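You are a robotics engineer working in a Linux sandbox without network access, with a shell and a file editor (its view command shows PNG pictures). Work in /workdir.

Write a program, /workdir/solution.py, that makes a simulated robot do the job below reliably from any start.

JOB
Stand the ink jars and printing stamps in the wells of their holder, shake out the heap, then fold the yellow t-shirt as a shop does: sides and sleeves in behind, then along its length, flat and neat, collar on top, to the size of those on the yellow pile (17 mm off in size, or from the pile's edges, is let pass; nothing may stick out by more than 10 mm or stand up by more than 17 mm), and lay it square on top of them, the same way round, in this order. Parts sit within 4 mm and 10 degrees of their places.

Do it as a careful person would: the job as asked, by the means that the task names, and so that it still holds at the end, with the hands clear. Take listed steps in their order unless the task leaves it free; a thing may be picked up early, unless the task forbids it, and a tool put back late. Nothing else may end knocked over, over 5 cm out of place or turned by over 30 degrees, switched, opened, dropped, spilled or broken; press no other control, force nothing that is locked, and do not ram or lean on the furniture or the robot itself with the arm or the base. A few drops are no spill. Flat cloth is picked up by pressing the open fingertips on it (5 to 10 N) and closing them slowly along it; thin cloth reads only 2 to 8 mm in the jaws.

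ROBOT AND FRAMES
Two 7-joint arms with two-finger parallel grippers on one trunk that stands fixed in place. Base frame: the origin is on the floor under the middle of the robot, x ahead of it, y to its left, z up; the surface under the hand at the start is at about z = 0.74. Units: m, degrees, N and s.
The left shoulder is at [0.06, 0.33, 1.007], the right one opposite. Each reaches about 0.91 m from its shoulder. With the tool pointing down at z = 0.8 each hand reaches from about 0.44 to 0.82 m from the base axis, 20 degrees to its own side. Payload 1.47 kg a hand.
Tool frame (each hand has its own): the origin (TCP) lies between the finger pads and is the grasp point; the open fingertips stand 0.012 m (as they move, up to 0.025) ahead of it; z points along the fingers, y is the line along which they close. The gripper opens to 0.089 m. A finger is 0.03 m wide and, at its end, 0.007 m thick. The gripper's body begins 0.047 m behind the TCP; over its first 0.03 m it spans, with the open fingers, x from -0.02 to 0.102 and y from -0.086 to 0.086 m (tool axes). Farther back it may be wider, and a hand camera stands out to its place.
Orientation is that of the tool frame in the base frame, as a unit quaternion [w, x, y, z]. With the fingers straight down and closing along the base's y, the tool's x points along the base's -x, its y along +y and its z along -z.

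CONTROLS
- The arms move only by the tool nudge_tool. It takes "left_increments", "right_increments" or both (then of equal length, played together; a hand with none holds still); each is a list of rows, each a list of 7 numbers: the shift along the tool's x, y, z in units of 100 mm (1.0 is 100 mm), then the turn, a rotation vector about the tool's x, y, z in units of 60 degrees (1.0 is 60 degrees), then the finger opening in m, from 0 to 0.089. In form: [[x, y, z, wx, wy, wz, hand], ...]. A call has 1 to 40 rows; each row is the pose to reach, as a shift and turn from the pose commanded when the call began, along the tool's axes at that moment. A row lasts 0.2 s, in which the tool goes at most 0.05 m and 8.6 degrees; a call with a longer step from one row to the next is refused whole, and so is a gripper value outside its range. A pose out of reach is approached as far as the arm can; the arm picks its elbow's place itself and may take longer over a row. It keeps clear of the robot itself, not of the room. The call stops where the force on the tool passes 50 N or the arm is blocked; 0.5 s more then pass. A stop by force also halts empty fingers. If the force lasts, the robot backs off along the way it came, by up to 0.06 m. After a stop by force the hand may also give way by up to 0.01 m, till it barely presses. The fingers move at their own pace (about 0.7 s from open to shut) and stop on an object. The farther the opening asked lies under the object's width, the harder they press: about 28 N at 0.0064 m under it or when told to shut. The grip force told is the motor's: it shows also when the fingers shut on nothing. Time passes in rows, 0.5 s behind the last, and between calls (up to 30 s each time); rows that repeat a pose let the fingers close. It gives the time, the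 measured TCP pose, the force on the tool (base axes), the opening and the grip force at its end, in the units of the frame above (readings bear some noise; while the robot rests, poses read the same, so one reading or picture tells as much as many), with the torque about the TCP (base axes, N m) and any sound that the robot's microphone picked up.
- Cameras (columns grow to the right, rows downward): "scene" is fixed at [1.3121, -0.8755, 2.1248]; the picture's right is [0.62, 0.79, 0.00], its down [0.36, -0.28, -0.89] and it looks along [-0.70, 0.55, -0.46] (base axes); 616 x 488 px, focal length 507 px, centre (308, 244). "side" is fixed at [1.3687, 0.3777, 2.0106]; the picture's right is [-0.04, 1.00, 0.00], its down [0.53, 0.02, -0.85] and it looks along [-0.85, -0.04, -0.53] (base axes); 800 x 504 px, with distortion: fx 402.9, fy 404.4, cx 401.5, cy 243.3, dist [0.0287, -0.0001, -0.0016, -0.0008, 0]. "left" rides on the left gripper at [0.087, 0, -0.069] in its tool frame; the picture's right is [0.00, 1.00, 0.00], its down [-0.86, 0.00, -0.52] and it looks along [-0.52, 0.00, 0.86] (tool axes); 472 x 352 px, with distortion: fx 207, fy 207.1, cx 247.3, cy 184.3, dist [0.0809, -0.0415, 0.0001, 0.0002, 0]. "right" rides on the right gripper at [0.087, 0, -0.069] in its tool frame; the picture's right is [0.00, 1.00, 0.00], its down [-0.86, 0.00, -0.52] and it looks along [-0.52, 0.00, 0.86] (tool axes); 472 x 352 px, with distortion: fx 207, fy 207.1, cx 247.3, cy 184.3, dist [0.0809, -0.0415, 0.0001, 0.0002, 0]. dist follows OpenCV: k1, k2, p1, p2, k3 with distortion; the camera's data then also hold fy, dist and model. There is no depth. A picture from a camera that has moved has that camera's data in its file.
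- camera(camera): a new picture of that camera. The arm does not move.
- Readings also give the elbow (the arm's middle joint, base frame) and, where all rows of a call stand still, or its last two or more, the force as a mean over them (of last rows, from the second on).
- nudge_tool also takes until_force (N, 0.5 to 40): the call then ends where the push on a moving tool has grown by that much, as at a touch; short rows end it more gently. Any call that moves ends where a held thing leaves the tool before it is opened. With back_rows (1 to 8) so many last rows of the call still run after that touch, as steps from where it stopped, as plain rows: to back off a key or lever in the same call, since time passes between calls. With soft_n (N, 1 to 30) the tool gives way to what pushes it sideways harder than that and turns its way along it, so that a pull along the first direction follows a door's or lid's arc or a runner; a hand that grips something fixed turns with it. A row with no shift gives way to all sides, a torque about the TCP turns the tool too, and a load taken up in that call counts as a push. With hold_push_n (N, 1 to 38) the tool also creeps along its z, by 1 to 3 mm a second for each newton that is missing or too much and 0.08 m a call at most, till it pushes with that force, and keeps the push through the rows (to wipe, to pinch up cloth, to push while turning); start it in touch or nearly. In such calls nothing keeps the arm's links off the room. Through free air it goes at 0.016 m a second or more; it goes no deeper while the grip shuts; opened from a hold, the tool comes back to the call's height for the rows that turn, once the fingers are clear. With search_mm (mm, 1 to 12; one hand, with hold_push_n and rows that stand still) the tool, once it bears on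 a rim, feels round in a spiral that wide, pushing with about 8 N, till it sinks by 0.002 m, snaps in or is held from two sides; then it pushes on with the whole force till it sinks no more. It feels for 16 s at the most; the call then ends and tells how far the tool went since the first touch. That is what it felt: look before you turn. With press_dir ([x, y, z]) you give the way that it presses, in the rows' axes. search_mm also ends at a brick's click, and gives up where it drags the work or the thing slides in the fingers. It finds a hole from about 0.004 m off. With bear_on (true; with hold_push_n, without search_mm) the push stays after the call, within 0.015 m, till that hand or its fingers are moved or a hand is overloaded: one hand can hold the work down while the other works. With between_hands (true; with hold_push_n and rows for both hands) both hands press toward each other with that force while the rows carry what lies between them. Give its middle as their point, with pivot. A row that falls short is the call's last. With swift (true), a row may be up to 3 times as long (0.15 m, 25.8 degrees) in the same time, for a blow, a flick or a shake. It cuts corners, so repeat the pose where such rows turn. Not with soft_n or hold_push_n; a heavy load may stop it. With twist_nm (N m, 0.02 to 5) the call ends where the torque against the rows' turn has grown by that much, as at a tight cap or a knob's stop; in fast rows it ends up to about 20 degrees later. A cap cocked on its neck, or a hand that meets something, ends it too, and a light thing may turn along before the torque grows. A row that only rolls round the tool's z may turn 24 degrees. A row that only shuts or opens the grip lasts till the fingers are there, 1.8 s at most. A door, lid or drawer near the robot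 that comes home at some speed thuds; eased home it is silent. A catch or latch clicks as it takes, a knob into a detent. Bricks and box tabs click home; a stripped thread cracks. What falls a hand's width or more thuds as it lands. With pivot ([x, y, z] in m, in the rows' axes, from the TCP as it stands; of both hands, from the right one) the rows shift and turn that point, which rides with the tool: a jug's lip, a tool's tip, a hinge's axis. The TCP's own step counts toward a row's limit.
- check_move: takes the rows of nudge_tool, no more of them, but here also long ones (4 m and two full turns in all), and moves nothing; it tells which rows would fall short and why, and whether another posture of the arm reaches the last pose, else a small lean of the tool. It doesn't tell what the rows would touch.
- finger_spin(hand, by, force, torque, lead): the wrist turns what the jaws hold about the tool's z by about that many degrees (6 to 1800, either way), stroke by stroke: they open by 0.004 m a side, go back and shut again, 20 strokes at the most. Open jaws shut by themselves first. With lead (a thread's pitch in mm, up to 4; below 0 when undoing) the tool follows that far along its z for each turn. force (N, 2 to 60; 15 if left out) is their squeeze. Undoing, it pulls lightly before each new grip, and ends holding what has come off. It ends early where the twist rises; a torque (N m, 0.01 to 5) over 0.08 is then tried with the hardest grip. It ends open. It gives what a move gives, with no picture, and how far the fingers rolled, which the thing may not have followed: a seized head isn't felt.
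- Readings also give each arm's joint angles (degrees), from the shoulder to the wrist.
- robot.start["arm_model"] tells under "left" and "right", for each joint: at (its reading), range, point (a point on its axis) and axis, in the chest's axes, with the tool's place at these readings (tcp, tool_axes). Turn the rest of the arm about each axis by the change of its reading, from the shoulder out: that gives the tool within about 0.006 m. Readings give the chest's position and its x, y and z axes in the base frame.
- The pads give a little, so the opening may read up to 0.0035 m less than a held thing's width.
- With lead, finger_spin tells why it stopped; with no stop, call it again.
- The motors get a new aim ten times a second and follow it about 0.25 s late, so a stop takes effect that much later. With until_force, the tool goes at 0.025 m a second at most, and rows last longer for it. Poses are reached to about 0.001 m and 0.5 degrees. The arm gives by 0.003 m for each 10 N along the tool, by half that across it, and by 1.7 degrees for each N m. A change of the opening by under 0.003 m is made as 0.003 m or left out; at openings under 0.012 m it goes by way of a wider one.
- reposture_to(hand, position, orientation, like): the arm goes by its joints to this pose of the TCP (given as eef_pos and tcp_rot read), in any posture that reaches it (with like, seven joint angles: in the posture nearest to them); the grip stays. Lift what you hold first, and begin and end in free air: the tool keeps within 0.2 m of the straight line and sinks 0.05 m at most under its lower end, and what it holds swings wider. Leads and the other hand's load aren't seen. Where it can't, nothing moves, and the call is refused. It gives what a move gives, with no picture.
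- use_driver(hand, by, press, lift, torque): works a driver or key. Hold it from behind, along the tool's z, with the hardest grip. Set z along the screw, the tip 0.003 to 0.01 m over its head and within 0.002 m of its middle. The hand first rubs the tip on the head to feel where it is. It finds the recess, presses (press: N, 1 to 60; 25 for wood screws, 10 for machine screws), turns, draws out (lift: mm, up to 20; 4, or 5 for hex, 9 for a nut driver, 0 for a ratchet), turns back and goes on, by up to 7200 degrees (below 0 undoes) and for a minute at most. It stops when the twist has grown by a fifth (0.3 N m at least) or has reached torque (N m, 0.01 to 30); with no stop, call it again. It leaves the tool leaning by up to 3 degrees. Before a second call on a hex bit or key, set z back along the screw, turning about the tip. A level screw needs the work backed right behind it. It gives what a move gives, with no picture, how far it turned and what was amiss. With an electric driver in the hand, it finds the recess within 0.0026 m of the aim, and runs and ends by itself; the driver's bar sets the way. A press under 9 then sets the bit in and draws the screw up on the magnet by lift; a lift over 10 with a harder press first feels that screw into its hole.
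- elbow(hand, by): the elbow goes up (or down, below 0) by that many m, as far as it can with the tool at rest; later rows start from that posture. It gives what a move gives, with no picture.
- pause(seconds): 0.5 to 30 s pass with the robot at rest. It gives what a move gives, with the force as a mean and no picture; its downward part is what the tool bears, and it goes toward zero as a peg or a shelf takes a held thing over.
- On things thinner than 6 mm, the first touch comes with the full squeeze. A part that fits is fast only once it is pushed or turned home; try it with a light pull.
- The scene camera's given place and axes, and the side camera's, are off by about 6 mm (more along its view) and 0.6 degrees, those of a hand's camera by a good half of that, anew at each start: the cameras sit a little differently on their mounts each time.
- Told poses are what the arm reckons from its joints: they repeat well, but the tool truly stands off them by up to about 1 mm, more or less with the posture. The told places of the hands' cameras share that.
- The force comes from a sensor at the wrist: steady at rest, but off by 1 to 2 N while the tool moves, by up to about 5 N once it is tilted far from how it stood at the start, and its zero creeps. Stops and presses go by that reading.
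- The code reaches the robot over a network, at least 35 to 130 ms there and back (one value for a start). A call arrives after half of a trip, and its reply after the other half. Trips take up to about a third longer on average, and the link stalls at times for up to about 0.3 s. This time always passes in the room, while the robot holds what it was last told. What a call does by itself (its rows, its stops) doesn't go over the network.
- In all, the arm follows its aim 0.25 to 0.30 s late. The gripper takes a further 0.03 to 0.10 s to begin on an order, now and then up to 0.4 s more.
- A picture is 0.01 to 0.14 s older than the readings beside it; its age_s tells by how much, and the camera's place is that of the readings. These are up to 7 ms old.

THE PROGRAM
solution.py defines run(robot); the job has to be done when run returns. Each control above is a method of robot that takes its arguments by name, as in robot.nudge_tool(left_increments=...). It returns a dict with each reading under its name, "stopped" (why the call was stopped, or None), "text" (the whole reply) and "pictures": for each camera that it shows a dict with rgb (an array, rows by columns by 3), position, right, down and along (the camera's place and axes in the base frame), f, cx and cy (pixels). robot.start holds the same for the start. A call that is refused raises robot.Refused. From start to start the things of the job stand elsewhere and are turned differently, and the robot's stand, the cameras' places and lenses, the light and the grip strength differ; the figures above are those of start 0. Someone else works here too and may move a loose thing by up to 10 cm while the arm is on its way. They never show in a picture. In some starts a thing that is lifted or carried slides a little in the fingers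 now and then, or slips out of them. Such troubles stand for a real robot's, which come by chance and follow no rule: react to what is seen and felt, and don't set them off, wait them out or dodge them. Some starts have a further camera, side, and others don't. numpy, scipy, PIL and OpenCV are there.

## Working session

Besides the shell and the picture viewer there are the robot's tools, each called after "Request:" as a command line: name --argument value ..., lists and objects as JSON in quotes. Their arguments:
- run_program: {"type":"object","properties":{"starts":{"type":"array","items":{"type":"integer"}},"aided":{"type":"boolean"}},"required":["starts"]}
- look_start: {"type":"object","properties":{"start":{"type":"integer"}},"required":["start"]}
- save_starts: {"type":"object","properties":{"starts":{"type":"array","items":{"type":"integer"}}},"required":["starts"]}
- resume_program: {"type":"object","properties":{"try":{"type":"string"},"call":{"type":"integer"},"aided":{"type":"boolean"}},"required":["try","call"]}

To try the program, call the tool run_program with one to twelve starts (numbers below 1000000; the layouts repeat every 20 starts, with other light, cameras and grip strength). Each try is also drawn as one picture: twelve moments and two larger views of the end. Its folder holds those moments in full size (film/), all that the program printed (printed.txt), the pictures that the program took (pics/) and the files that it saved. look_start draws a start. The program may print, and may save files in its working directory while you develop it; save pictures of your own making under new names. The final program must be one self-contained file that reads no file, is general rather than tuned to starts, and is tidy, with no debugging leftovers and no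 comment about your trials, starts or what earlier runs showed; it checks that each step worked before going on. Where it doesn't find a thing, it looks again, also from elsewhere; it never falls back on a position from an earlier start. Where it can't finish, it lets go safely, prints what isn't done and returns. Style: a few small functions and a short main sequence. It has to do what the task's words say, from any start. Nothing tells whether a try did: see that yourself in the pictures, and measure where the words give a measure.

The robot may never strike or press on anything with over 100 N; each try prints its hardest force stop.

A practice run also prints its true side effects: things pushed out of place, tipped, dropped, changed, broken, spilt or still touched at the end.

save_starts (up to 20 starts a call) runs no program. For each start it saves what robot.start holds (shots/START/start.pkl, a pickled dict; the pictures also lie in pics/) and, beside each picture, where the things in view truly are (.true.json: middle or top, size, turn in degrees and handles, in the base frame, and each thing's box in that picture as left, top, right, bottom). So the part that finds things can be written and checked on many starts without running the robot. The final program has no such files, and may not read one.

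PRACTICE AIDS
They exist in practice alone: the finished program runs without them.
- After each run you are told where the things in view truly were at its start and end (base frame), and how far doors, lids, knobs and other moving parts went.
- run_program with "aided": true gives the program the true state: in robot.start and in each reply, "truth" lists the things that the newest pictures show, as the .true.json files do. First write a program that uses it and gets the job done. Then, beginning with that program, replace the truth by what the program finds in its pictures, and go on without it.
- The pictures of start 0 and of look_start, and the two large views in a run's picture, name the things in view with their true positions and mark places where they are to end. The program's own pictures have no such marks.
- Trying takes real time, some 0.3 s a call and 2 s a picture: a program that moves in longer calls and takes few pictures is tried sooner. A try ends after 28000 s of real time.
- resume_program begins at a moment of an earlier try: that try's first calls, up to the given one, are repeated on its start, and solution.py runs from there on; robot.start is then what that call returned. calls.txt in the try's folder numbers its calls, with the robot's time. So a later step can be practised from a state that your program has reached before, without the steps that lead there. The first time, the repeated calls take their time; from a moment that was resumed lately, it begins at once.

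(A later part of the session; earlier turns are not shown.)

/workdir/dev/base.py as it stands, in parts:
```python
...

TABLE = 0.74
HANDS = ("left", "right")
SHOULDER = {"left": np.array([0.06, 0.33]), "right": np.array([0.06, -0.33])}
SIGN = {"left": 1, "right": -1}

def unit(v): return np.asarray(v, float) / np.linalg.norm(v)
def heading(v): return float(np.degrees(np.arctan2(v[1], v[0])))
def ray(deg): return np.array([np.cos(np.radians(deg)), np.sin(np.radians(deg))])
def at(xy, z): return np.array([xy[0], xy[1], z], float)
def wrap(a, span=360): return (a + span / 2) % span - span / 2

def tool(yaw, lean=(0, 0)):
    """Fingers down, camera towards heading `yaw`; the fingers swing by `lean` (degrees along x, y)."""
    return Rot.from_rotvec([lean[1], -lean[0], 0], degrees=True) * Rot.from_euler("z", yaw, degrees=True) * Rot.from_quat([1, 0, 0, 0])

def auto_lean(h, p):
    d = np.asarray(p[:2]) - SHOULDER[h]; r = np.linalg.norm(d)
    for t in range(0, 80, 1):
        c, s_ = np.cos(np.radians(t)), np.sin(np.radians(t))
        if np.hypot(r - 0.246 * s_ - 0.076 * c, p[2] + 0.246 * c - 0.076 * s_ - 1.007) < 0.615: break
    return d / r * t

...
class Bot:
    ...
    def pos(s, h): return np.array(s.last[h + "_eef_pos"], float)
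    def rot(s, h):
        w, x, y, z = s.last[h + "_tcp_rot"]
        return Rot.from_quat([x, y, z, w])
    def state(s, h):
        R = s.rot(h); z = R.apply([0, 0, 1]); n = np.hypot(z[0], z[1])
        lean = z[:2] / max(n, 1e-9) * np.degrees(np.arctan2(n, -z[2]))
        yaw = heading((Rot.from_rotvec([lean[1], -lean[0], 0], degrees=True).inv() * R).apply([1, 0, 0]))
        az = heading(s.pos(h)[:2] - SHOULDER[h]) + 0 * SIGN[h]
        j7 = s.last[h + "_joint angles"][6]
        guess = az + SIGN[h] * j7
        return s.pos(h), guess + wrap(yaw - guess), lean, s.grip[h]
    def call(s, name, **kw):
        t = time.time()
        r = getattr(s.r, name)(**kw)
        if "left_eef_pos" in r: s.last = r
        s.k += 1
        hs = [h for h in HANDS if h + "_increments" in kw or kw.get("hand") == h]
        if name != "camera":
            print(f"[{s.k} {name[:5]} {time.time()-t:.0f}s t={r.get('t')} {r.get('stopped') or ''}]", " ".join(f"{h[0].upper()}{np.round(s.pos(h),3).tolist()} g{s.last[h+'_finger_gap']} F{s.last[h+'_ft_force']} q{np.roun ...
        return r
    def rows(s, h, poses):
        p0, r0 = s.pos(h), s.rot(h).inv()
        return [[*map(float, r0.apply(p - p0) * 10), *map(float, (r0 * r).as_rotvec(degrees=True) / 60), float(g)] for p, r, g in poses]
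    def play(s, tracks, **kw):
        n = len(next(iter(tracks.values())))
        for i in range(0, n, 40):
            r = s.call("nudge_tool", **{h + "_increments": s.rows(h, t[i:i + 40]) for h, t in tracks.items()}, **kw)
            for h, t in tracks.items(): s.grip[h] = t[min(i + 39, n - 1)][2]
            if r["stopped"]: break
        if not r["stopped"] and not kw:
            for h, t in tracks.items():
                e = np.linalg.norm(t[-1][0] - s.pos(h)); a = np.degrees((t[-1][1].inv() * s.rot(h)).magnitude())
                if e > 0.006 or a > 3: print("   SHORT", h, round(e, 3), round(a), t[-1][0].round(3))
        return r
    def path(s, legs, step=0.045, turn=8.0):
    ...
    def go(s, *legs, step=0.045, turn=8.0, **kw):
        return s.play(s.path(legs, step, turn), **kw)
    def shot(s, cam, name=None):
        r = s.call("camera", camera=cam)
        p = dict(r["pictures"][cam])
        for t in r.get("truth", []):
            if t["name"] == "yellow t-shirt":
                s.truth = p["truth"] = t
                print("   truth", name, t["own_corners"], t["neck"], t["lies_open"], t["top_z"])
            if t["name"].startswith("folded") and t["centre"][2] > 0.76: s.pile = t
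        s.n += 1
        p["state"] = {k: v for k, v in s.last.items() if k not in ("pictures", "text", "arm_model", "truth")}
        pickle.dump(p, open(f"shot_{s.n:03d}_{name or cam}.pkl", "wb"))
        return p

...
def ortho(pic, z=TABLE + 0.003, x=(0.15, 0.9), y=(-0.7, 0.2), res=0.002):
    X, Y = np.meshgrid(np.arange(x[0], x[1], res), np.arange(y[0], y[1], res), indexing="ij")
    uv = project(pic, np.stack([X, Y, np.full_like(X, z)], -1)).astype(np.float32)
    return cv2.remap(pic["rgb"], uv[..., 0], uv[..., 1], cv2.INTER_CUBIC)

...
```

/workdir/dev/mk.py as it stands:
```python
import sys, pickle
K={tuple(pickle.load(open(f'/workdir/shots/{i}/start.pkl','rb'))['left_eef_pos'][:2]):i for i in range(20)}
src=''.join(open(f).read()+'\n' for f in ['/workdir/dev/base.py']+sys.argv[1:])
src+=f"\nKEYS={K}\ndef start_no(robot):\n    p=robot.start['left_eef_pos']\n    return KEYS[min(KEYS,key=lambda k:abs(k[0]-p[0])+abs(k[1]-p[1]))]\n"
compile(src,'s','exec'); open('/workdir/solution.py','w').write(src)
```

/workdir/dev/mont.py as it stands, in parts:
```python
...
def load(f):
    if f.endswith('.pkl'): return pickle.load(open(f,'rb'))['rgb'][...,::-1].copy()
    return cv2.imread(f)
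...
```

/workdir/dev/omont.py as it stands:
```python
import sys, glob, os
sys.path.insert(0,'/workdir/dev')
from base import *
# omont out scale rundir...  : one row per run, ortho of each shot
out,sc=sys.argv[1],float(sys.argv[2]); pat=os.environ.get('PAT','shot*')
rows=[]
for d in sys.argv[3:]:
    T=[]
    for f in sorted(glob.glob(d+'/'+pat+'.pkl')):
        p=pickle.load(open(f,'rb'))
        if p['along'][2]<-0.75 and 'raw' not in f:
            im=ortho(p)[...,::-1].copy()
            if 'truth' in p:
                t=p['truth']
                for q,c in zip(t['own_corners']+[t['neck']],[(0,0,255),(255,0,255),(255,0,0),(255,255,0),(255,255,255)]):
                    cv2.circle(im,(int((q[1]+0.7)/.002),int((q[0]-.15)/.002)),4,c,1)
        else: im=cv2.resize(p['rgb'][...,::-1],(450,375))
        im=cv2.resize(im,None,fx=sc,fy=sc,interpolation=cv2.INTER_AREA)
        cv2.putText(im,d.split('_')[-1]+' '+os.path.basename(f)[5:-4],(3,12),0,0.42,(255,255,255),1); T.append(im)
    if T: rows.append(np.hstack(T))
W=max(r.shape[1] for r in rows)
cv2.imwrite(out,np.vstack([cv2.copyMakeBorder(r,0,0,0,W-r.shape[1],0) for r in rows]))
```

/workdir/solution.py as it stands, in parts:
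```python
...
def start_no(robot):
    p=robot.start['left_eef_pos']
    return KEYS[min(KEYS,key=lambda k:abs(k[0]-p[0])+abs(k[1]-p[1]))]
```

```bash
cd /workdir; cat runs/005_start0/printed.txt | cut -c1-230; python3 dev/omont.py v/a.png 0.5 runs/005_*
```

```text
[1 nudge 10s t=8.4 ] L[0.42,0.22,1.05] g0.0889 F[-0.2,-0.1,-0.1] q[62,-43,-70,140,39,65,-101] R[0.33,-0.14,0.92] g0.05 F[-0.2,-0.1,0.2] q[12,-26,22,148,11,57,26]
[2 nudge 35s t=11.8 ] R[0.33,-0.14,0.83] g0.0056 F[0.0,-0.3,-0.1] q[11,-14,25,156,9,38,28]
[3 nudge 48s t=15.1 ] R[0.551,-0.3,1.1] g0.0056 F[0.0,-0.1,-0.7] q[0,3,4,92,0,85,0]
   truth hang [[0.492, -0.352, 0.928], [0.524, -0.315, 0.968], [0.641, -0.352, 0.841], [0.483, -0.331, 0.829]] [0.54, -0.315, 0.829] 0.12 1.106
[5 nudge 43s t=19.8 ] R[0.349,-0.101,0.919] g0.05 F[0.0,0.0,0.1] q[16,-17,22,142,7,55,29]
[6 nudge 6s t=22.2 ] R[0.421,-0.221,1.269] g0.0889 F[0.0,-0.3,-0.5] q[8,-29,8,102,-3,83,16]
   truth first [[0.369, -0.225, 0.748], [0.369, -0.18, 0.768], [0.577, -0.216, 0.741], [0.397, -0.236, 0.741]] [0.473, -0.222, 0.748] 0.27 0.804
[8 nudge 7s t=25.3 ] R[0.377,-0.207,0.786] g0.0403 F[0.1,0.2,0.5] q[4,-3,18,156,2,27,45]
[9 nudge 15s t=26.9 stopped in row 5 (right hand): the force on the tool changed by as much as was asked; the commanded pose now lies on the row's line, as far along as the tool got] R[0.379,-0.206,0.774] g0.0403 F[0.4,-0.4,3.0] q
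[10 nudge 162s t=35.4 ] R[0.38,-0.206,0.774] g0.008 F[1.1,0.7,7.0] q[3,0,18,155,0,24,45]
   truth raw [[0.376, -0.22, 0.743], [0.364, -0.186, 0.746], [0.577, -0.216, 0.741], [0.399, -0.236, 0.741]] [0.473, -0.223, 0.746] 0.26 0.809
[12 nudge 76s t=40.0 ] R[0.619,-0.446,1.358] g0.0073 F[-0.2,0.2,-1.1] q[-6,4,-5,63,0,74,0]
   truth hang [[0.644, -0.462, 1.33], [0.625, -0.44, 1.305], [0.688, -0.367, 1.001], [0.652, -0.505, 1.326]] [0.694, -0.429, 1.121] 0.11 1.36
[14 nudge 76s t=46.3 ] R[0.28,-0.02,0.921] g0.0497 F[-0.2,-0.1,0.0] q[16,-18,37,139,13,55,56]
[15 nudge 5s t=49.0 ] R[0.42,-0.22,1.27] g0.0889 F[-0.4,0.3,-0.3] q[10,-29,8,102,-4,83,17]
   truth second [[0.277, 0.01, 0.773], [0.264, -0.029, 0.756], [0.499, -0.126, 0.741], [0.346, -0.071, 0.796]] [0.426, -0.16, 0.769] 0.3 0.82
[17 nudge 10s t=52.7 ] R[0.277,-0.042,0.786] g0.0395 F[-0.4,0.2,0.6] q[28,1,25,151,0,28,8]
[18 nudge 40s t=54.3 stopped in row 5 (right hand): the force on the tool changed by as much as was asked; the commanded pose now lies on the row's line, as far along as the tool got] R[0.278,-0.042,0.776] g0.0395 F[-0.6,0.0,3.3] 
[19 nudge 130s t=61.9 ] R[0.279,-0.04,0.774] g0.0046 F[-1.2,1.5,6.9] q[28,4,25,151,-3,25,10]
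[20 nudge 24s t=64.6 ] R[0.359,-0.362,0.818] g0.0046 F[-0.2,0.4,-0.2] q[3,-17,-10,162,-5,35,-48]
   truth raw [[0.351, -0.31, 0.781], [0.298, -0.305, 0.759], [0.448, -0.086, 0.741], [0.36, -0.254, 0.79]] [0.447, -0.188, 0.768] 0.3 0.808
[22 nudge 26s t=67.9 ] L[0.367,-0.273,0.886] g0.0403 F[-0.1,5.4,1.9] q[78,45,-25,69,20,66,14]
   SHORT left 0.104 3 [ 0.363 -0.294  0.785]
[23 nudge 10s t=69.0 stopped in row 3 (left hand): the force on the tool changed by as much as was asked (hand on the other arm); the commanded pose now lies on the row's line, as far along as the tool got] L[0.366,-0.274,0.885] g
[24 nudge 33s t=72.8 ] L[0.367,-0.275,0.869] g0.0 F[0.9,5.2,3.4] q[78,46,-24,70,21,64,13]
[25 nudge 11s t=74.2 stopped in row 3 (right hand): the force on the tool passed its limit at 50 N (the readings are from after the stop); the commanded pose is now the measured one] L[0.369,-0.274,0.89] g0.0 F[-0.3,-0.3,-0.3] q[7
   truth raw [[0.367, -0.323, 0.807], [0.307, -0.329, 0.761], [0.433, -0.088, 0.741], [0.361, -0.27, 0.79]] [0.442, -0.197, 0.767] 0.3 0.854
   truth raw [[0.367, -0.323, 0.808], [0.307, -0.329, 0.761], [0.433, -0.088, 0.741], [0.361, -0.27, 0.791]] [0.442, -0.197, 0.767] 0.3 0.855
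[28 nudge 92s t=82.6 ] L[0.28,-0.06,0.922] g0.05 F[-0.3,-0.2,0.0] q[88,-1,-27,126,-1,55,22] R[0.28,-0.339,0.92] g0.0497 F[-0.1,-0.1,-0.2] q[10,-54,-11,165,-10,68,-39]
[29 nudge 3s t=85.1 ] L[0.36,0.22,1.05] g0.0889 F[-0.3,0.0,-0.2] q[65,-39,-33,131,-20,84,41] R[0.421,-0.221,1.269] g0.0889 F[-0.4,0.1,-0.4] q[0,-30,13,102,1,83,14]
   truth third [[0.305, -0.301, 0.747], [0.463, -0.31, 0.741], [0.597, -0.355, 0.741], [0.535, -0.321, 0.784]] [0.632, -0.398, 0.76] 0.32 0.787
done
```

View /workdir/v/a.png

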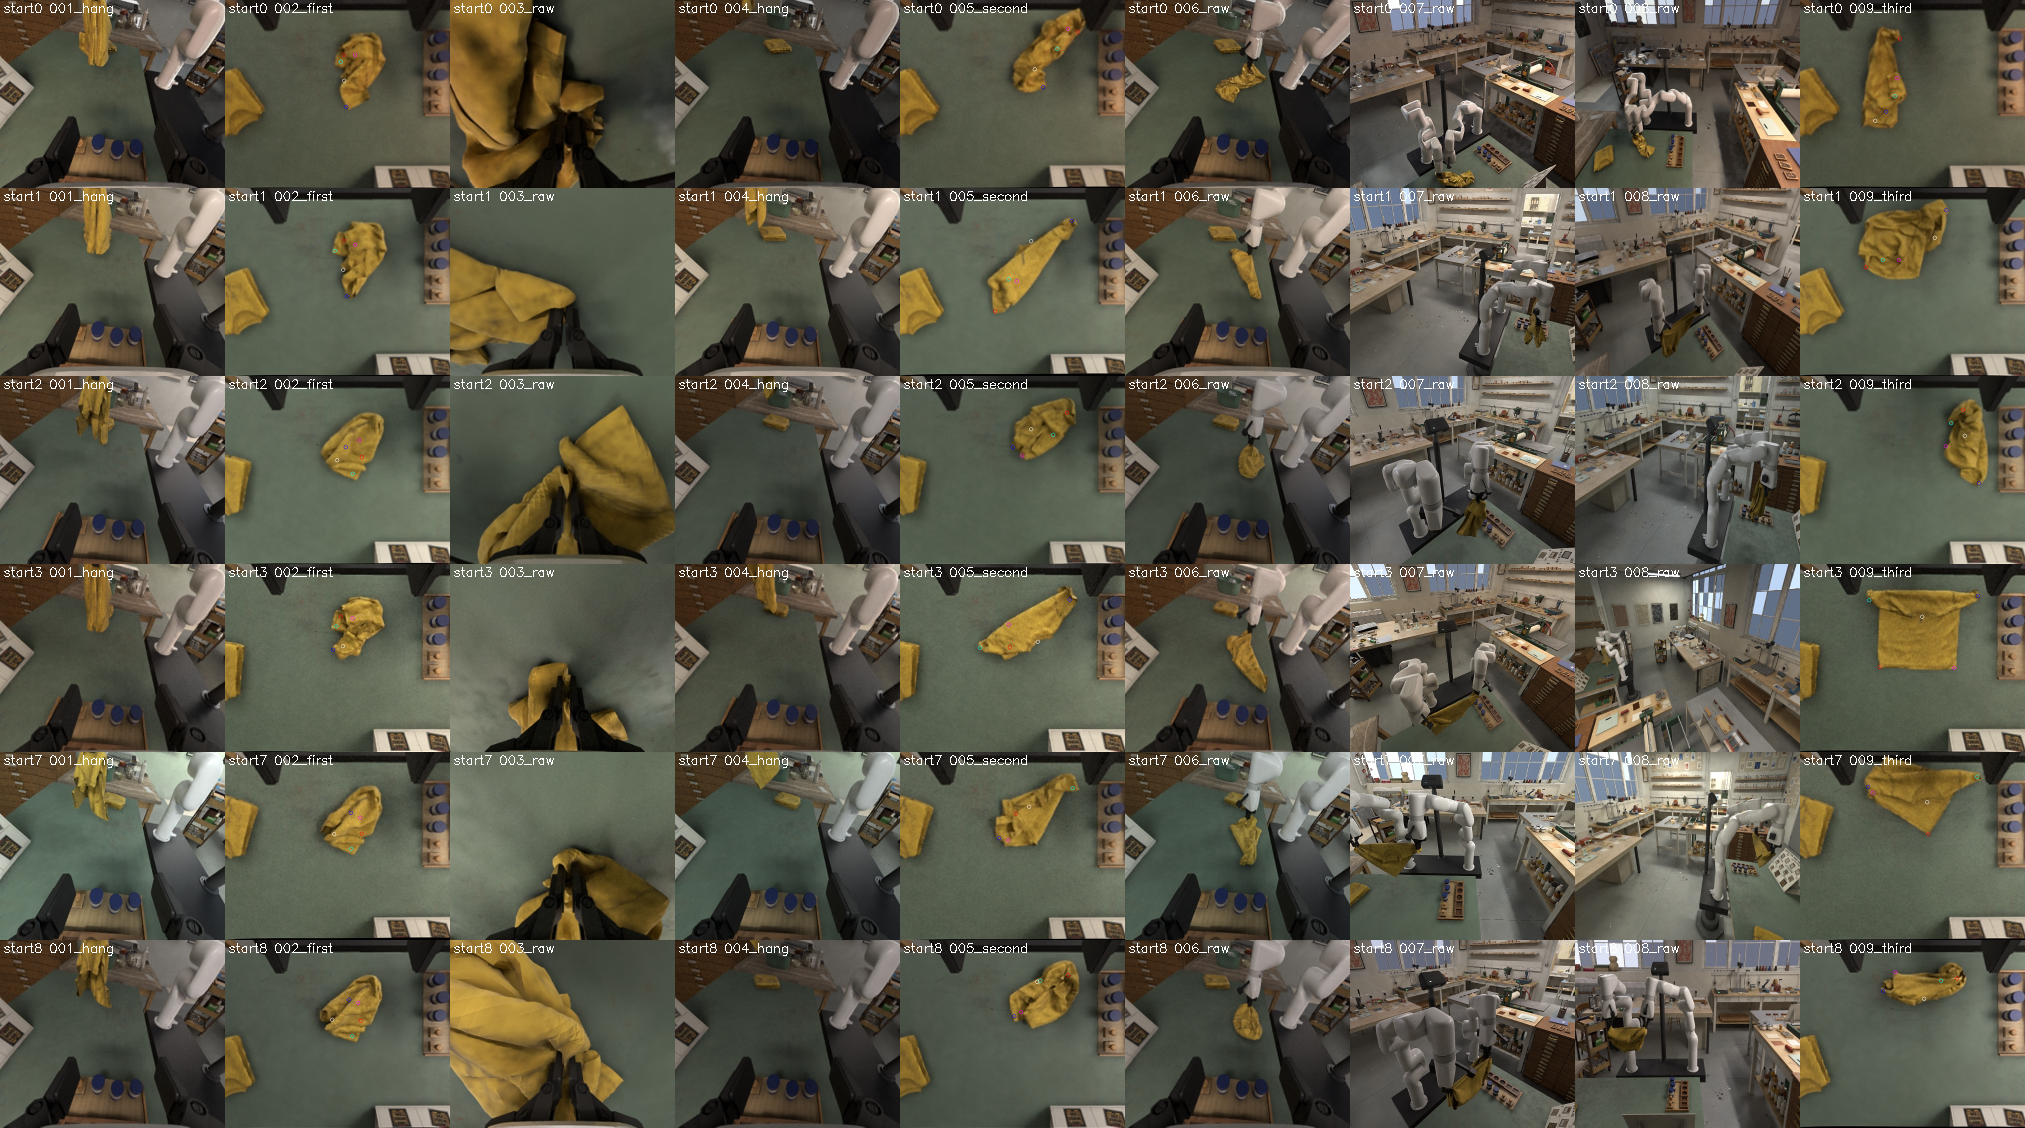

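```bash
cd /workdir
PAT='shot*third' python3 dev/omont.py v/b.png 2 runs/005_start3; PAT='shot*second' python3 dev/omont.py v/c.png 1 runs/005_start[137]
python3 -c "
import cv2,numpy as np
b=cv2.imread('v/b.png'); c=cv2.imread('v/c.png'); c=cv2.resize(c,None,fx=750/1125,fy=750/1125)
cv2.imwrite('v/a.png',np.hstack([b,c]))"; grep -v truth runs/005_start3/printed.txt | cut -c1-60; grep hang runs/005_start*/printed.txt
```

```text
[1 nudge 10s t=8.4 ] L[0.42,0.221,1.05] g0.0887 F[0.5,0.2,0.
[2 nudge 31s t=12.1 ] R[0.33,-0.14,0.83] g0.0061 F[0.1,-0.1,
[3 nudge 44s t=15.3 ] R[0.549,-0.3,1.101] g0.0061 F[0.0,0.0,
[5 nudge 42s t=19.8 ] R[0.348,-0.102,0.919] g0.0496 F[0.1,-0
[6 nudge 4s t=22.2 ] R[0.422,-0.221,1.27] g0.0883 F[0.6,0.2,
[8 nudge 7s t=25.4 ] R[0.479,-0.252,0.786] g0.0401 F[-0.5,0.
[9 nudge 14s t=27.3 stopped in row 6 (right hand): the force
[10 nudge 68s t=36.1 ] R[0.482,-0.252,0.767] g0.0076 F[1.3,1
[12 nudge 93s t=40.6 ] R[0.619,-0.449,1.356] g0.0032 F[0.6,0
[14 nudge 70s t=47.0 ] R[0.28,-0.02,0.921] g0.0496 F[0.5,0.2
[15 nudge 3s t=49.7 ] R[0.421,-0.22,1.27] g0.0887 F[0.2,0.1,
[17 nudge 9s t=53.0 ] R[0.476,-0.363,0.786] g0.0401 F[-0.2,0
[18 nudge 18s t=54.9 stopped in row 6 (right hand): the forc
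[19 nudge 128s t=62.5 ] R[0.478,-0.361,0.77] g0.0068 F[0.1,0
[20 nudge 30s t=64.2 ] R[0.358,-0.36,0.816] g0.0061 F[-0.1,0
[22 nudge 68s t=68.8 ] L[0.289,0.002,0.785] g0.0395 F[0.2,0.
[23 nudge 23s t=70.7 stopped in row 7 (left hand): the force
[24 nudge 36s t=74.5 ] L[0.29,0.0,0.767] g0.0036 F[0.2,-0.3,
[25 nudge 31s t=78.2 ] L[0.451,-0.001,1.246] g0.0036 F[-0.1,
[28 nudge 61s t=85.4 ] L[0.28,0.0,0.92] g0.05 F[0.5,-0.1,0.4
[29 nudge 4s t=88.0 ] L[0.36,0.221,1.05] g0.0887 F[0.2,0.0,0
done
runs/005_start0/printed.txt:   truth hang [[0.492, -0.352, 0.928], [0.524, -0.315, 0.968], [0.641, -0.352, 0.841], [0.483, -0.331, 0.829]] [0.54, -0.315, 0.829] 0.12 1.106
runs/005_start0/printed.txt:[9 nudge 15s t=26.9 stopped in row 5 (right hand): the force on the tool changed by as much as was asked; the commanded pose now lies on the row's line, as far along as the tool got] R[0.379,-0.206,0.774] g0.0403 F[0.4,-0.4,3.0] q[4,0,18,156,0,24,46]
runs/005_start0/printed.txt:   truth hang [[0.644, -0.462, 1.33], [0.625, -0.44, 1.305], [0.688, -0.367, 1.001], [0.652, -0.505, 1.326]] [0.694, -0.429, 1.121] 0.11 1.36
runs/005_start0/printed.txt:[18 nudge 40s t=54.3 stopped in row 5 (right hand): the force on the tool changed by as much as was asked; the commanded pose now lies on the row's line, as far along as the tool got] R[0.278,-0.042,0.776] g0.0395 F[-0.6,0.0,3.3] q[28,3,25,151,-2,26,9]
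runs/005_start0/printed.txt:[23 nudge 10s t=69.0 stopped in row 3 (left hand): the force on the tool changed by as much as was asked (hand on the other arm); the commanded pose now lies on the row's line, as far along as the tool got] L[0.366,-0.274,0.885] g0.0403 F[0.1,2.0,-0.6] q[78,46,-25,68,20,66,14]
runs/005_start1/printed.txt:   truth hang [[0.498, -0.345, 0.925], [0.53, -0.309, 0.966], [0.624, -0.363, 0.838], [0.476, -0.329, 0.826]] [0.548, -0.307, 0.831] 0.12 1.107
runs/005_start1/printed.txt:[9 nudge 14s t=30.8 stopped in row 7 (right hand): the force on the tool changed by as much as was asked; the commanded pose now lies on the row's line, as far along as the tool got] R[0.565,-0.208,0.767] g0.0395 F[-0.2,0.2,1.7] q[13,27,0,117,0,36,-61]
runs/005_start1/printed.txt:   truth hang [[0.71, -0.421, 0.866], [0.654, -0.425, 1.019], [0.633, -0.454, 1.333], [0.619, -0.381, 0.896]] [0.605, -0.493, 1.115] 0.1 1.357
runs/005_start1/printed.txt:[18 nudge 26s t=51.9 stopped in row 5 (right hand): the force on the tool changed by as much as was asked; the commanded pose now lies on the row's line, as far along as the tool got] R[0.505,-0.248,0.778] g0.0395 F[0.1,0.0,2.9] q[19,16,-9,133,5,31,-35]
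runs/005_start1/printed.txt:[23 nudge 34s t=63.8 stopped in row 7 (left hand): the force on the tool changed by as much as was asked; the commanded pose now lies on the row's line, as far along as the tool got] L[0.314,-0.079,0.769] g0.0405 F[0.1,-0.1,2.5] q[52,21,6,126,-4,33,81]
runs/005_start2/printed.txt:   truth hang [[0.603, -0.27, 0.932], [0.564, -0.299, 0.97], [0.504, -0.273, 0.815], [0.639, -0.294, 0.841]] [0.542, -0.325, 0.828] 0.14 1.103
runs/005_start2/printed.txt:[9 nudge 15s t=30.7 stopped in row 6 (right hand): the force on the tool changed by as much as was asked; the commanded pose now lies on the row's line, as far along as the tool got] R[0.46,-0.16,0.771] g0.0403 F[-0.2,-0.2,2.3] q[17,14,6,137,-3,29,0]
runs/005_start2/printed.txt:   truth hang [[0.644, -0.456, 1.349], [0.65, -0.511, 1.052], [0.6, -0.436, 0.981], [0.694, -0.431, 1.27]] [0.647, -0.494, 1.142] 0.13 1.373
runs/005_start2/printed.txt:[18 nudge 40s t=56.9 stopped in row 6 (right hand): the force on the tool changed by as much as was asked; the commanded pose now lies on the row's line, as far along as the tool got] R[0.454,-0.199,0.77] g0.04 F[-0.4,0.0,2.2] q[23,12,-4,141,2,27,-38]
runs/005_start2/printed.txt:[23 nudge 15s t=72.0 stopped in row 4 (left hand): the force on the tool changed by as much as was asked; the commanded pose now lies on the row's line, as far along as the tool got] L[0.369,-0.171,0.78] g0.04 F[0.3,0.1,3.3] q[64,36,-6,98,5,46,33]
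runs/005_start3/printed.txt:   truth hang [[0.495, -0.347, 0.925], [0.525, -0.309, 0.966], [0.603, -0.36, 0.831], [0.482, -0.324, 0.825]] [0.546, -0.307, 0.829] 0.12 1.106
runs/005_start3/printed.txt:[9 nudge 14s t=27.3 stopped in row 6 (right hand): the force on the tool changed by as much as was asked; the commanded pose now lies on the row's line, as far along as the tool got] R[0.48,-0.252,0.769] g0.0401 F[-0.1,-0.3,2.0] q[0,14,10,138,-5,29,58]
runs/005_start3/printed.txt:   truth hang [[0.549, -0.395, 0.855], [0.591, -0.485, 1.006], [0.651, -0.456, 1.362], [0.644, -0.466, 0.872]] [0.688, -0.39, 1.107] 0.1 1.362
runs/005_start3/printed.txt:[18 nudge 18s t=54.9 stopped in row 6 (right hand): the force on the tool changed by as much as was asked; the commanded pose now lies on the row's line, as far along as the tool got] R[0.477,-0.362,0.77] g0.0405 F[0.1,0.3,1.8] q[7,12,-10,140,5,28,-31]
runs/005_start3/printed.txt:[23 nudge 23s t=70.7 stopped in row 7 (left hand): the force on the tool changed by as much as was asked; the commanded pose now lies on the row's line, as far along as the tool got] L[0.29,0.001,0.767] g0.0395 F[0.0,0.5,1.7] q[28,11,26,143,-11,27,87]
runs/005_start7/printed.txt:   truth hang [[0.603, -0.271, 0.932], [0.566, -0.298, 0.969], [0.461, -0.258, 0.824], [0.642, -0.301, 0.841]] [0.541, -0.338, 0.829] 0.15 1.103
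runs/005_start7/printed.txt:[9 nudge 16s t=27.1 stopped in row 7 (right hand): the force on the tool changed by as much as was asked; the commanded pose now lies on the row's line, as far along as the tool got] R[0.519,-0.192,0.767] g0.0395 F[-0.4,-0.2,2.7] q[6,21,11,127,-8,32,29]
runs/005_start7/printed.txt:   truth hang [[0.647, -0.494, 1.06], [0.606, -0.373, 0.91], [0.608, -0.416, 0.929], [0.642, -0.456, 1.354]] [0.658, -0.483, 1.129] 0.12 1.365
runs/005_start7/printed.txt:[18 nudge 29s t=53.2 stopped in row 7 (right hand): the force on the tool changed by as much as was asked; the commanded pose now lies on the row's line, as far along as the tool got] R[0.484,-0.288,0.768] g0.0395 F[-0.5,-0.4,2.3] q[11,14,-5,138,2,28,-37]
runs/005_start7/printed.txt:[23 nudge 22s t=70.0 stopped in row 6 (left hand): the force on the tool changed by as much as was asked; the commanded pose now lies on the row's line, as far along as the tool got] L[0.373,-0.071,0.771] g0.04 F[-0.1,0.1,2.0] q[68,26,-16,119,12,36,34]
runs/005_start8/printed.txt:   truth hang [[0.601, -0.268, 0.931], [0.562, -0.3, 0.969], [0.458, -0.259, 0.825], [0.638, -0.294, 0.84]] [0.534, -0.341, 0.829] 0.15 1.102
runs/005_start8/printed.txt:[9 nudge 15s t=28.4 stopped in row 7 (right hand): the force on the tool changed by as much as was asked; the commanded pose now lies on the row's line, as far along as the tool got] R[0.456,-0.164,0.769] g0.0405 F[-0.4,-0.1,2.7] q[32,14,-9,138,5,29,-93]
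runs/005_start8/printed.txt:   truth hang [[0.644, -0.455, 1.339], [0.66, -0.477, 1.092], [0.636, -0.425, 0.999], [0.656, -0.499, 1.22]] [0.602, -0.453, 1.152] 0.1 1.369
runs/005_start8/printed.txt:[18 nudge 24s t=55.8 stopped in row 6 (right hand): the force on the tool changed by as much as was asked; the commanded pose now lies on the row's line, as far along as the tool got] R[0.427,-0.201,0.772] g0.0405 F[0.2,-0.2,2.5] q[31,8,-11,146,4,26,-21]
runs/005_start8/printed.txt:[23 nudge 16s t=72.5 stopped in row 5 (left hand): the force on the tool changed by as much as was asked; the commanded pose now lies on the row's line, as far along as the tool got] L[0.353,-0.159,0.777] g0.0394 F[-0.6,0.3,2.3] q[83,37,-27,103,23,45,46]
```

View /workdir/v/a.png

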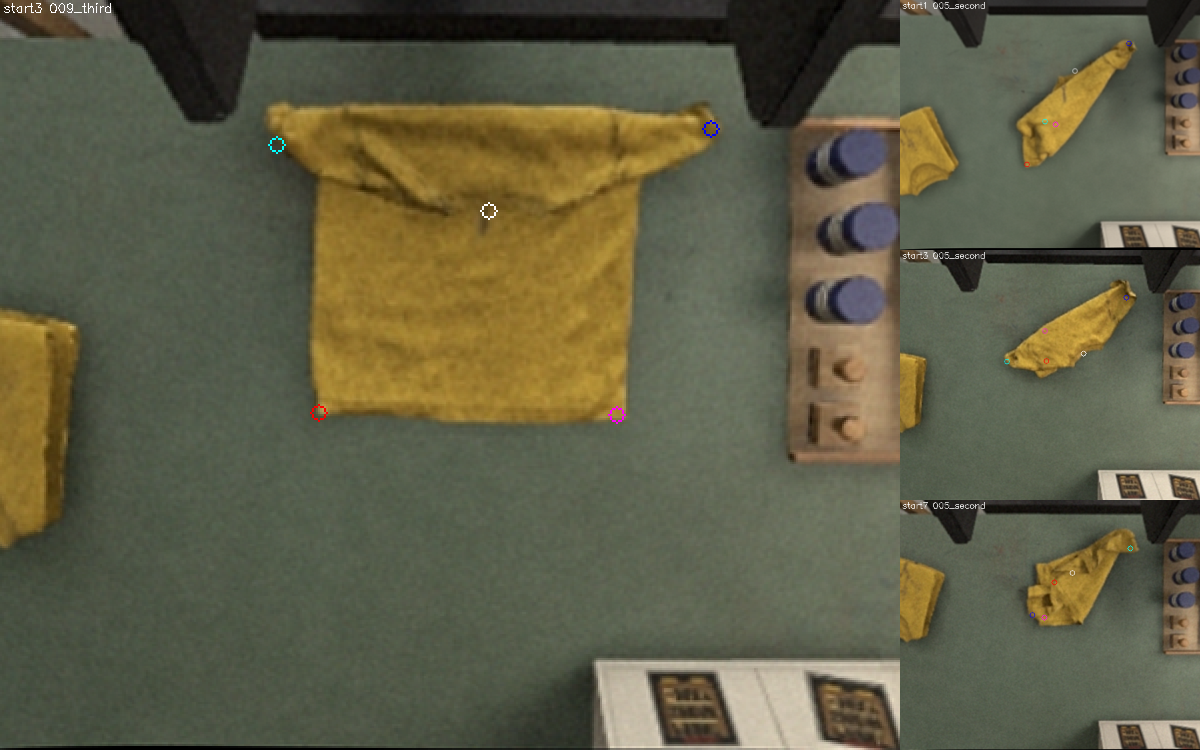

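```bash
cd /workdir
python3 - <<'EOF'
s=open('dev/base.py').read()
s=s[:s.index('PARK = ')]
s=s.replace('TABLE = 0.74\n','TABLE = 0.74\nTIP = 0.025\n\ndef log(*a):\n    with open("log.txt", "a") as f: print(*a, file=f)\n')
s=s.replace('print(f"[{s.k}','log(f"[{s.k}').replace(' for h in hs), flush=True)',' for h in hs))').replace("{r.get('stopped') or ''}","{(r.get('stopped') or '')[11:75]}")
s=s.replace('print("   SHORT"','log("   SHORT"').replace('print("   truth"','log("   truth"')
s+='''
PARK = {"left": dict(p=[0.36, 0.28, 1.05], yaw=0, lean=(0, 0), grip=0.089), "right": dict(p=[0.42, -0.5, 1.05], yaw=0, lean=(0, 0), grip=0.089)}
GX, GY, RES = (0.15, 0.9), (-0.9, 0.2), 0.002

def yellow(rgb):
    f = cv2.GaussianBlur(rgb.astype(np.float32), (0, 0), 0.8)
    return ((f[..., 0] - f[..., 2]) > 0.45 * f[..., 0] + 4) & (f[..., 1] > 0.55 * f[..., 0]) & (f[..., 1] - f[..., 2] > 0.38 * f[..., 1])

def blob(pic, near, z=TABLE + 0.004):
    """Points (base x, y) of the yellow patch nearest to `near`."""
    m = yellow(ortho(pic, z, GX, GY, RES)).astype(np.uint8)
    m[:, int((0.085 - GY[0]) / RES):] = 0
    m = cv2.morphologyEx(m, cv2.MORPH_OPEN, np.ones((3, 3), np.uint8))
    n, lab, st, cen = cv2.connectedComponentsWithStats(m)
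    P = [np.argwhere(lab == i) * RES + [GX[0], GY[0]] for i in range(1, n) if st[i, 4] * RES ** 2 > 0.01]
    return min(P, key=lambda p: np.linalg.norm(p.mean(0) - near))

def look(b, name, xy=(0.42, -0.22), z=1.27):
    up = {h: dict(p=at(b.pos(h), max(b.pos(h)[2], 0.9)), lean=b.state(h)[2]) for h in HANDS}
    b.go(up, dict(right=dict(p=at(xy, z), yaw=0, lean=(25, 0), grip=0.089), left=PARK["left"]))
    return b.shot("right", name)

def tip_pose(xy, z, yaw, lean, grip=None):
    """Goal that puts the lowest point of the fingertips at height z and their middle over xy."""
    t = np.radians(np.linalg.norm(lean))
    g = dict(p=at(xy, z + 0.012 * np.sin(t)) - TIP * tool(yaw, lean).apply([0, 0, 1]), yaw=yaw, lean=np.array(lean, float))
    if grip is not None: g["grip"] = grip
    return g

def pick_yaw(h, xy, close, away=None):
    az = heading(np.asarray(xy[:2]) - SHOULDER[h])
    yaw = az + wrap(close + 90 - az, 180)
    if away is not None and ray(yaw) @ away < 0:
        other = az + wrap(yaw + 180 - az)
        if abs(other - az) < 140: return other
    return yaw

def pinch(b, spots, width=0.035, thick=0.004, hover=0.06):
    """spots: hand -> dict(xy, yaw, lean, shift); shift is how far the jaws' middle moves as they shut."""
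    G = lambda h, z, k=0, g=width: tip_pose(spots[h]["xy"] + k * np.asarray(spots[h].get("shift", (0, 0))), z, spots[h]["yaw"], spots[h]["lean"], g)
    b.go({h: G(h, TABLE + hover + 0.06) for h in spots}, {h: G(h, TABLE + thick + 0.012) for h in spots})
    zero = {h: b.last[h + "_ft_force"][2] for h in spots}
    todo = list(spots)
    for _ in range(3):
        b.go({h: G(h, TABLE - 0.008) for h in todo}, step=0.004, until_force=4)
        todo = [h for h in todo if b.last[h + "_ft_force"][2] - zero[h] < 1.3]
        if not todo: break
    P = {h: b.pos(h) - [0, 0, np.clip((6.5 - b.last[h + "_ft_force"][2] + zero[h]) * 0.0003, 0, 0.002)] for h in spots}
    def leg(k, g): return {h: dict(p=P[h] + k * at(spots[h].get("shift", (0, 0)), 0), lean=spots[h]["lean"], grip=g) for h in spots}
    b.go(leg(0, width), leg(0.35, 0.008 + (width - 0.008) * 0.67), leg(0.7, 0.008 + (width - 0.008) * 0.33), leg(1, 0.0), leg(1, 0.0))
'''
open('dev/base.py','w').write(s)
s=open('dev/omont.py').read()
s=s.replace("im=ortho(p)[","im=ortho(p,z=float(os.environ.get('Z',0.745)),x=X,y=Y,res=RS)[").replace("(int((q[1]+0.7)/.002),int((q[0]-.15)/.002))","(int((q[1]-Y[0])/RS),int((q[0]-X[0])/RS))").replace("rows=[]","rows=[]\nX=eval(os.environ.get('X','(0.17,0.83)')); Y=eval(os.environ.get('Y','(-0.58,0.14)')); RS=0.002/sc")
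s=s.replace("            im=ortho(","            Y0=Y\n            if 'pile' in f: Y=(-0.68-(Y[1]-Y[0])/2,-0.68+(Y[1]-Y[0])/2)\n            im=ortho(")
s=s.replace("        else: im=cv2.resize(p['rgb'][...,::-1],(450,375))\n        im=cv2.resize(im,None,fx=sc,fy=sc,interpolation=cv2.INTER_AREA)","            Y=Y0\n        else: im=cv2.resize(p['rgb'][...,::-1],(len(np.arange(*Y,RS)),len(np.arange(*X,RS))),interpolation=cv2.INTER_AREA)")
s=s.replace("    if T: rows.append(np.hstack(T))","    if T: rows.append(np.hstack([t[:min(u.shape[0] for u in T)] for t in T]))")
s=s.replace("W=max(r.shape[1] for r in rows)","W=max(r.shape[1] for r in rows); K=int(os.environ.get('K',1))\nrows=[cv2.copyMakeBorder(r,0,0,0,W-r.shape[1],0) for r in rows]\nwhile len(rows)%K: rows.append(rows[0]*0)\nrows=[np.hstack(rows[i:i+K]) for i in range(0,len(rows),K)]; W*=K")
open('dev/omont.py','w').write(s)
EOF
cat > dev/e2.py <<'EOF'
def pair_spots(pl, pr, tilt=12):
    d = unit(pl - pr); out = {}
    for h, p, away in (("left", pl, d), ("right", pr, -d)):
        need = auto_lean(h, at(p, 0.765))
        if np.linalg.norm(need) > 3:
            lean = unit(need) * (np.linalg.norm(need) + 3)
        else:
            lean = -away * tilt
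        out[h] = dict(xy=p, lean=lean, yaw=pick_yaw(h, p, heading(lean) + 90))
    return out

def both(c, head, w, z, lean=None, **kw):
    s = ray(head + 90) * w / 2
    out = {}
    for h in HANDS:
        xy = np.array(c) + SIGN[h] * s
        l = auto_lean(h, at(xy, z + 0.02))
        if lean is not None and np.linalg.norm(l) < np.linalg.norm(lean): l = np.array(lean, float)
        g = tip_pose(xy, z, 0, l); g.pop("yaw")
        out[h] = dict(g, **kw)
    return out

def lay2(b, w, hang, near, head, stretch=False):
    a = ray(head); near = np.array(near)
    mid = near + a * hang * 0.5
    b.go({h: dict(p=b.pos(h) + [0, 0, 0.10], lean=b.state(h)[2]) for h in HANDS}, both(mid, head, w, TABLE + hang + 0.04))
    if stretch:
        b.go(both(mid, head, 0.56, TABLE + hang + 0.04), step=0.005, until_force=3)
        tips = [b.pos(h) + TIP * b.rot(h).apply([0, 0, 1]) for h in HANDS]
        w = np.linalg.norm(tips[0] - tips[1]) - 0.008
        log("stretched to", w)
    far = near + a * (hang - 0.03)
    b.go(both(mid, head, w, TABLE + hang - 0.04), both(mid, head, w, TABLE + hang + 0.08), both(mid, head, w, TABLE + hang - 0.04), both(mid, head, w, TABLE + hang + 0.05), step=0.12, swift=True)
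    b.go(both(far, head, w, TABLE + hang + 0.02), both(far, head, w, TABLE + hang - 0.04), both(near + a * 0.06, head, w, TABLE + 0.04), both(near, head, w, TABLE + 0.012),
         {h: dict(grip=0.04) for h in HANDS}, both(near - a * 0.02, head, w, TABLE + 0.04), both(near - a * 0.02, head, w, TABLE + 0.1))

def frame(b):
    C = np.array(b.truth["own_corners"])[:, :2]; o = C[:2].mean(0)
    s = unit(C[0] - C[1]); a = np.array([s[1], -s[0]])
    a = a if a @ (np.array(b.truth["neck"][:2]) - o) > 0 else -a
    a = unit(a + unit(np.array(b.truth["neck"][:2]) - o))
    return o, a, np.array([-a[1], a[0]])

def fold_over(b, moves, d, thick=0.004, land=0.012, width=0.035, tilt=0, roll=0):
    """moves: hand -> (inner finger's place, distance to the fold line, yaw, lean); d: direction of the fold's travel."""
    pinch(b, {h: dict(xy=p - d * width / 2, shift=d * (width - 0.008) / 2, yaw=yaw, lean=lean) for h, (p, r, yaw, lean) in moves.items()}, width, thick)
    legs = []
    for k in (0.12, 0.3, 0.5, 0.7, 0.88, 1.0):
        leg = {}
        for h, (p, r, yaw, lean) in moves.items():
            z = TABLE + thick + (land - thick) * k + min(k, 1 - k) * 2 * r * 0.6 + 0.25 * r * np.sin(np.pi * k)
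            xy = p + d * (2 * r - 0.012) * k
            l = np.array(lean) - d * roll * k
            need = auto_lean(h, at(xy, z + 0.025))
            if np.linalg.norm(need) > 0: l = l + unit(need) * max(0, np.linalg.norm(need) - l @ unit(need))
            leg[h] = tip_pose(xy, z, yaw, l)
        legs.append(leg)
    end = legs[-1]
    b.go(*legs, step=0.03)
    b.go({h: dict(grip=0.03) for h in moves}, {h: dict(end[h], p=end[h]["p"] + at(d * 0.025, 0.008)) for h in moves}, {h: dict(end[h], p=end[h]["p"] + at(d * 0.04, 0.08)) for h in moves}, step=0.02)

def run(robot):
    b = Bot(robot); n = start_no(robot)
    try: body(b, n)
    except Exception as e:
        import traceback; log(traceback.format_exc()); print("EXC", repr(e))

def body(b, n):
    pic = look(b, "pile0", (0.52, -0.62), 1.12); pile = b.pile
    pic = look(b, "heap", (0.33, -0.14), 1.08)
    P = blob(pic, (0.32, -0.14)); H = cv2.convexHull(P.astype(np.float32))[:, 0].astype(float)
    D = np.linalg.norm(H[:, None] - H[None], axis=2); i, j = np.unravel_index(D.argmax(), D.shape)
    pl, pr = sorted([H[i], H[j]], key=lambda p: -p[1])
    inner = lambda p: P[np.linalg.norm(P - p, axis=1) < 0.03].mean(0)
    pinch(b, pair_spots(inner(pl), inner(pr), 20), 0.04)
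    lay2(b, 0.30, 0.33, (0.27, -0.2), 0, stretch=True)
    pic = look(b, "A")
    C = np.array(b.truth["own_corners"])[:2, :2]; pl, pr = sorted(C, key=lambda p: -p[1])
    P = blob(pic, (0.4, -0.2))
    pl, pr = inner(pl), inner(pr)
    pinch(b, pair_spots(pl, pr))
    lay2(b, min(0.27, np.linalg.norm(pl - pr)) if np.linalg.norm(pl - pr) > 0.24 else 0.265, 0.43, (0.32, -0.075), -28)
    pic = look(b, "B", (0.46, -0.2))
    if b.truth["lies_open"] < 0.7: return
    for side in (1, -1):
        o, a, s = frame(b) if side == 1 else (o, a, s)
        P = blob(pic, (0.5, -0.2)); U = (P - o) @ s * side; V = (P - o) @ a
        d = -s * side
        hem = P[(V > 0.01) & (V < 0.04)]; uh = ((hem - o) @ s * side).max()
        k = (V > 0.2) & (U > U[V > 0.2].max() - 0.03); us, vs = U[k].max(), V[k].mean()
        grab = 0.028 if n % 2 else 0.02
        ph = o + a * 0.018 - d * (uh - grab); ps = o + a * vs - d * (us - 0.035)
        log("side", side, uh, us, vs)
        fold_over(b, {"left": (ph, uh - grab - 0.085, pick_yaw("left", ph, heading(s)), a * 0), "right": (ps, us - 0.035 - 0.085, pick_yaw("right", ps, heading(s)), a * (12 if np.linalg.norm(ps - SHOULDER["right"]) > 0.68 else 0))}, d, roll=(0, 25)[n // 2 % 2])
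        pic = look(b, "S", (0.46, -0.18), 1.2)
    P = blob(pic, (0.5, -0.2)); U = (P - o) @ s; V = (P - o) @ a
    k = (V > 0.02) & (V < 0.06); u0, u1 = U[k].min(), U[k].max(); v0 = np.percentile(V[abs(U) < 0.07], 0.5); v1 = np.percentile(V, 99.8)
    log("strip", u0, u1, v0, v1)
    vf = v1 - 0.225
    if n % 3 == 0:
        p = o + a * (v0 + 0.035) + s * (u0 + u1) / 2
        fold_over(b, {"right": (p, vf - v0 - 0.035, pick_yaw("right", p, heading(a)), (0, 0))}, a, thick=0.008, land=0.025, width=0.04)
    else:
        pl, pr = o + a * (v0 + 0.035) + s * (u1 - 0.025), o + a * (v0 + 0.035) + s * (u0 + 0.025)
        fold_over(b, {"left": (pl, vf - v0 - 0.035, pick_yaw("left", pl, heading(a), s), -s * 15), "right": (pr, vf - v0 - 0.035, pick_yaw("right", pr, heading(a), -s), s * 15)}, a, thick=0.008, land=0.025, width=0.04)
    pic = look(b, "L", (0.55, -0.22), 1.1)
    P = blob(pic, (0.55, -0.2), TABLE + 0.015); U = (P - o) @ s; V = (P - o) @ a
    u0, u1 = np.percentile(U, [1, 99]); v0, v1 = np.percentile(V, [1, 99]); log("packet", u1 - u0, v1 - v0)
    pc = np.array(pile["centre"][:2]); col = ray(pile["yaw"] + 90); top = 0.782
    kind = n // 4 % 3
    if kind == 0:   e, inward, out, half = o + a * v0 + s * (u0 + u1) / 2, a, -col, 0.1145
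    elif kind == 1: e, inward, out, half = o + a * (v1 - 0.025) + s * (u0 + u1) / 2, -a, col, 0.1145 - 0.025
    else:           e, inward, out, half = o + a * (v0 + v1) / 2 + s * u0, s, np.array([col[1], -col[0]]), 0.0945
    width = 0.06; bite = 0.04
    p = e + inward * (bite - width / 2)
    yaw = pick_yaw("right", p, heading(inward))
    turn = wrap(heading(out) - heading(-inward))
    if abs(yaw + turn + 35) > 140: yaw += 180 if yaw + turn + 35 < 0 else -180
    pinch(b, {"right": dict(xy=p, shift=inward * (width - 0.015) / 2, yaw=yaw, lean=(0, 0))}, width, 0.025)
    b.shot("right", "raw")
    end = pc + out * (half - bite)
    def R(xy, z, y, l=None): return {"right": tip_pose(xy, z, y, auto_lean("right", at(xy, z + 0.03)) if l is None else l)}
    e = e + inward * bite
    if kind < 2:
        st = end - out * 0.2
        b.go(R(e + inward * 0.03, 0.83, yaw), R(e + inward * 0.1, 0.99, yaw), R(st, top + 0.24, yaw + turn), {"right": {}, "rows": 3, "left": dict(p=[0.42, 0.0, 1.0], yaw=-75, lean=(15, -60))}, step=0.03)
        b.shot("left", "raw")
        b.go(R(st, top + 0.18, yaw + turn), R(end - out * 0.05, top + 0.035, yaw + turn), R(end, top + 0.008, yaw + turn), step=0.02)
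    else:
        st = end - out * 0.24
        b.go(R(e - inward * 0.03, 0.77, yaw), R(st, top + 0.03, yaw + turn), R(end - out * 0.03, top + 0.03, yaw + turn), R(end, top + 0.008, yaw + turn), step=0.02)
    b.go({"right": dict(grip=0.05)}, R(end + out * 0.03, top + 0.03, yaw + turn), R(end + out * 0.04, top + 0.12, yaw + turn), step=0.02)
    look(b, "pile1", pc - [0.03, 0], 1.1)
    b.go({"right": dict(p=at(pc + [-0.05, 0.2], 0.86), yaw=-90, lean=(0, -40))}); b.shot("right", "raw")
EOF
python3 dev/mk.py dev/e2.py; python3 - <<'EOF'
import sys; sys.path.insert(0,'/workdir/dev')
from base import *
import glob
T=[]
for f in sorted(glob.glob('/workdir/runs/005*/shot*third.pkl')):
    p=pickle.load(open(f,'rb')); im=ortho(p,0.744,GX,GY,RES); m=yellow(im).astype(np.uint8)
    cv2.drawContours(im,cv2.findContours(m,cv2.RETR_LIST,cv2.CHAIN_APPROX_NONE)[0],-1,(255,0,0),1); T.append(im[...,::-1])
cv2.imwrite('/workdir/v/a.png',np.vstack([np.hstack(T[:3]),np.hstack(T[3:])]))
EOF
```

```text
(no output)
```

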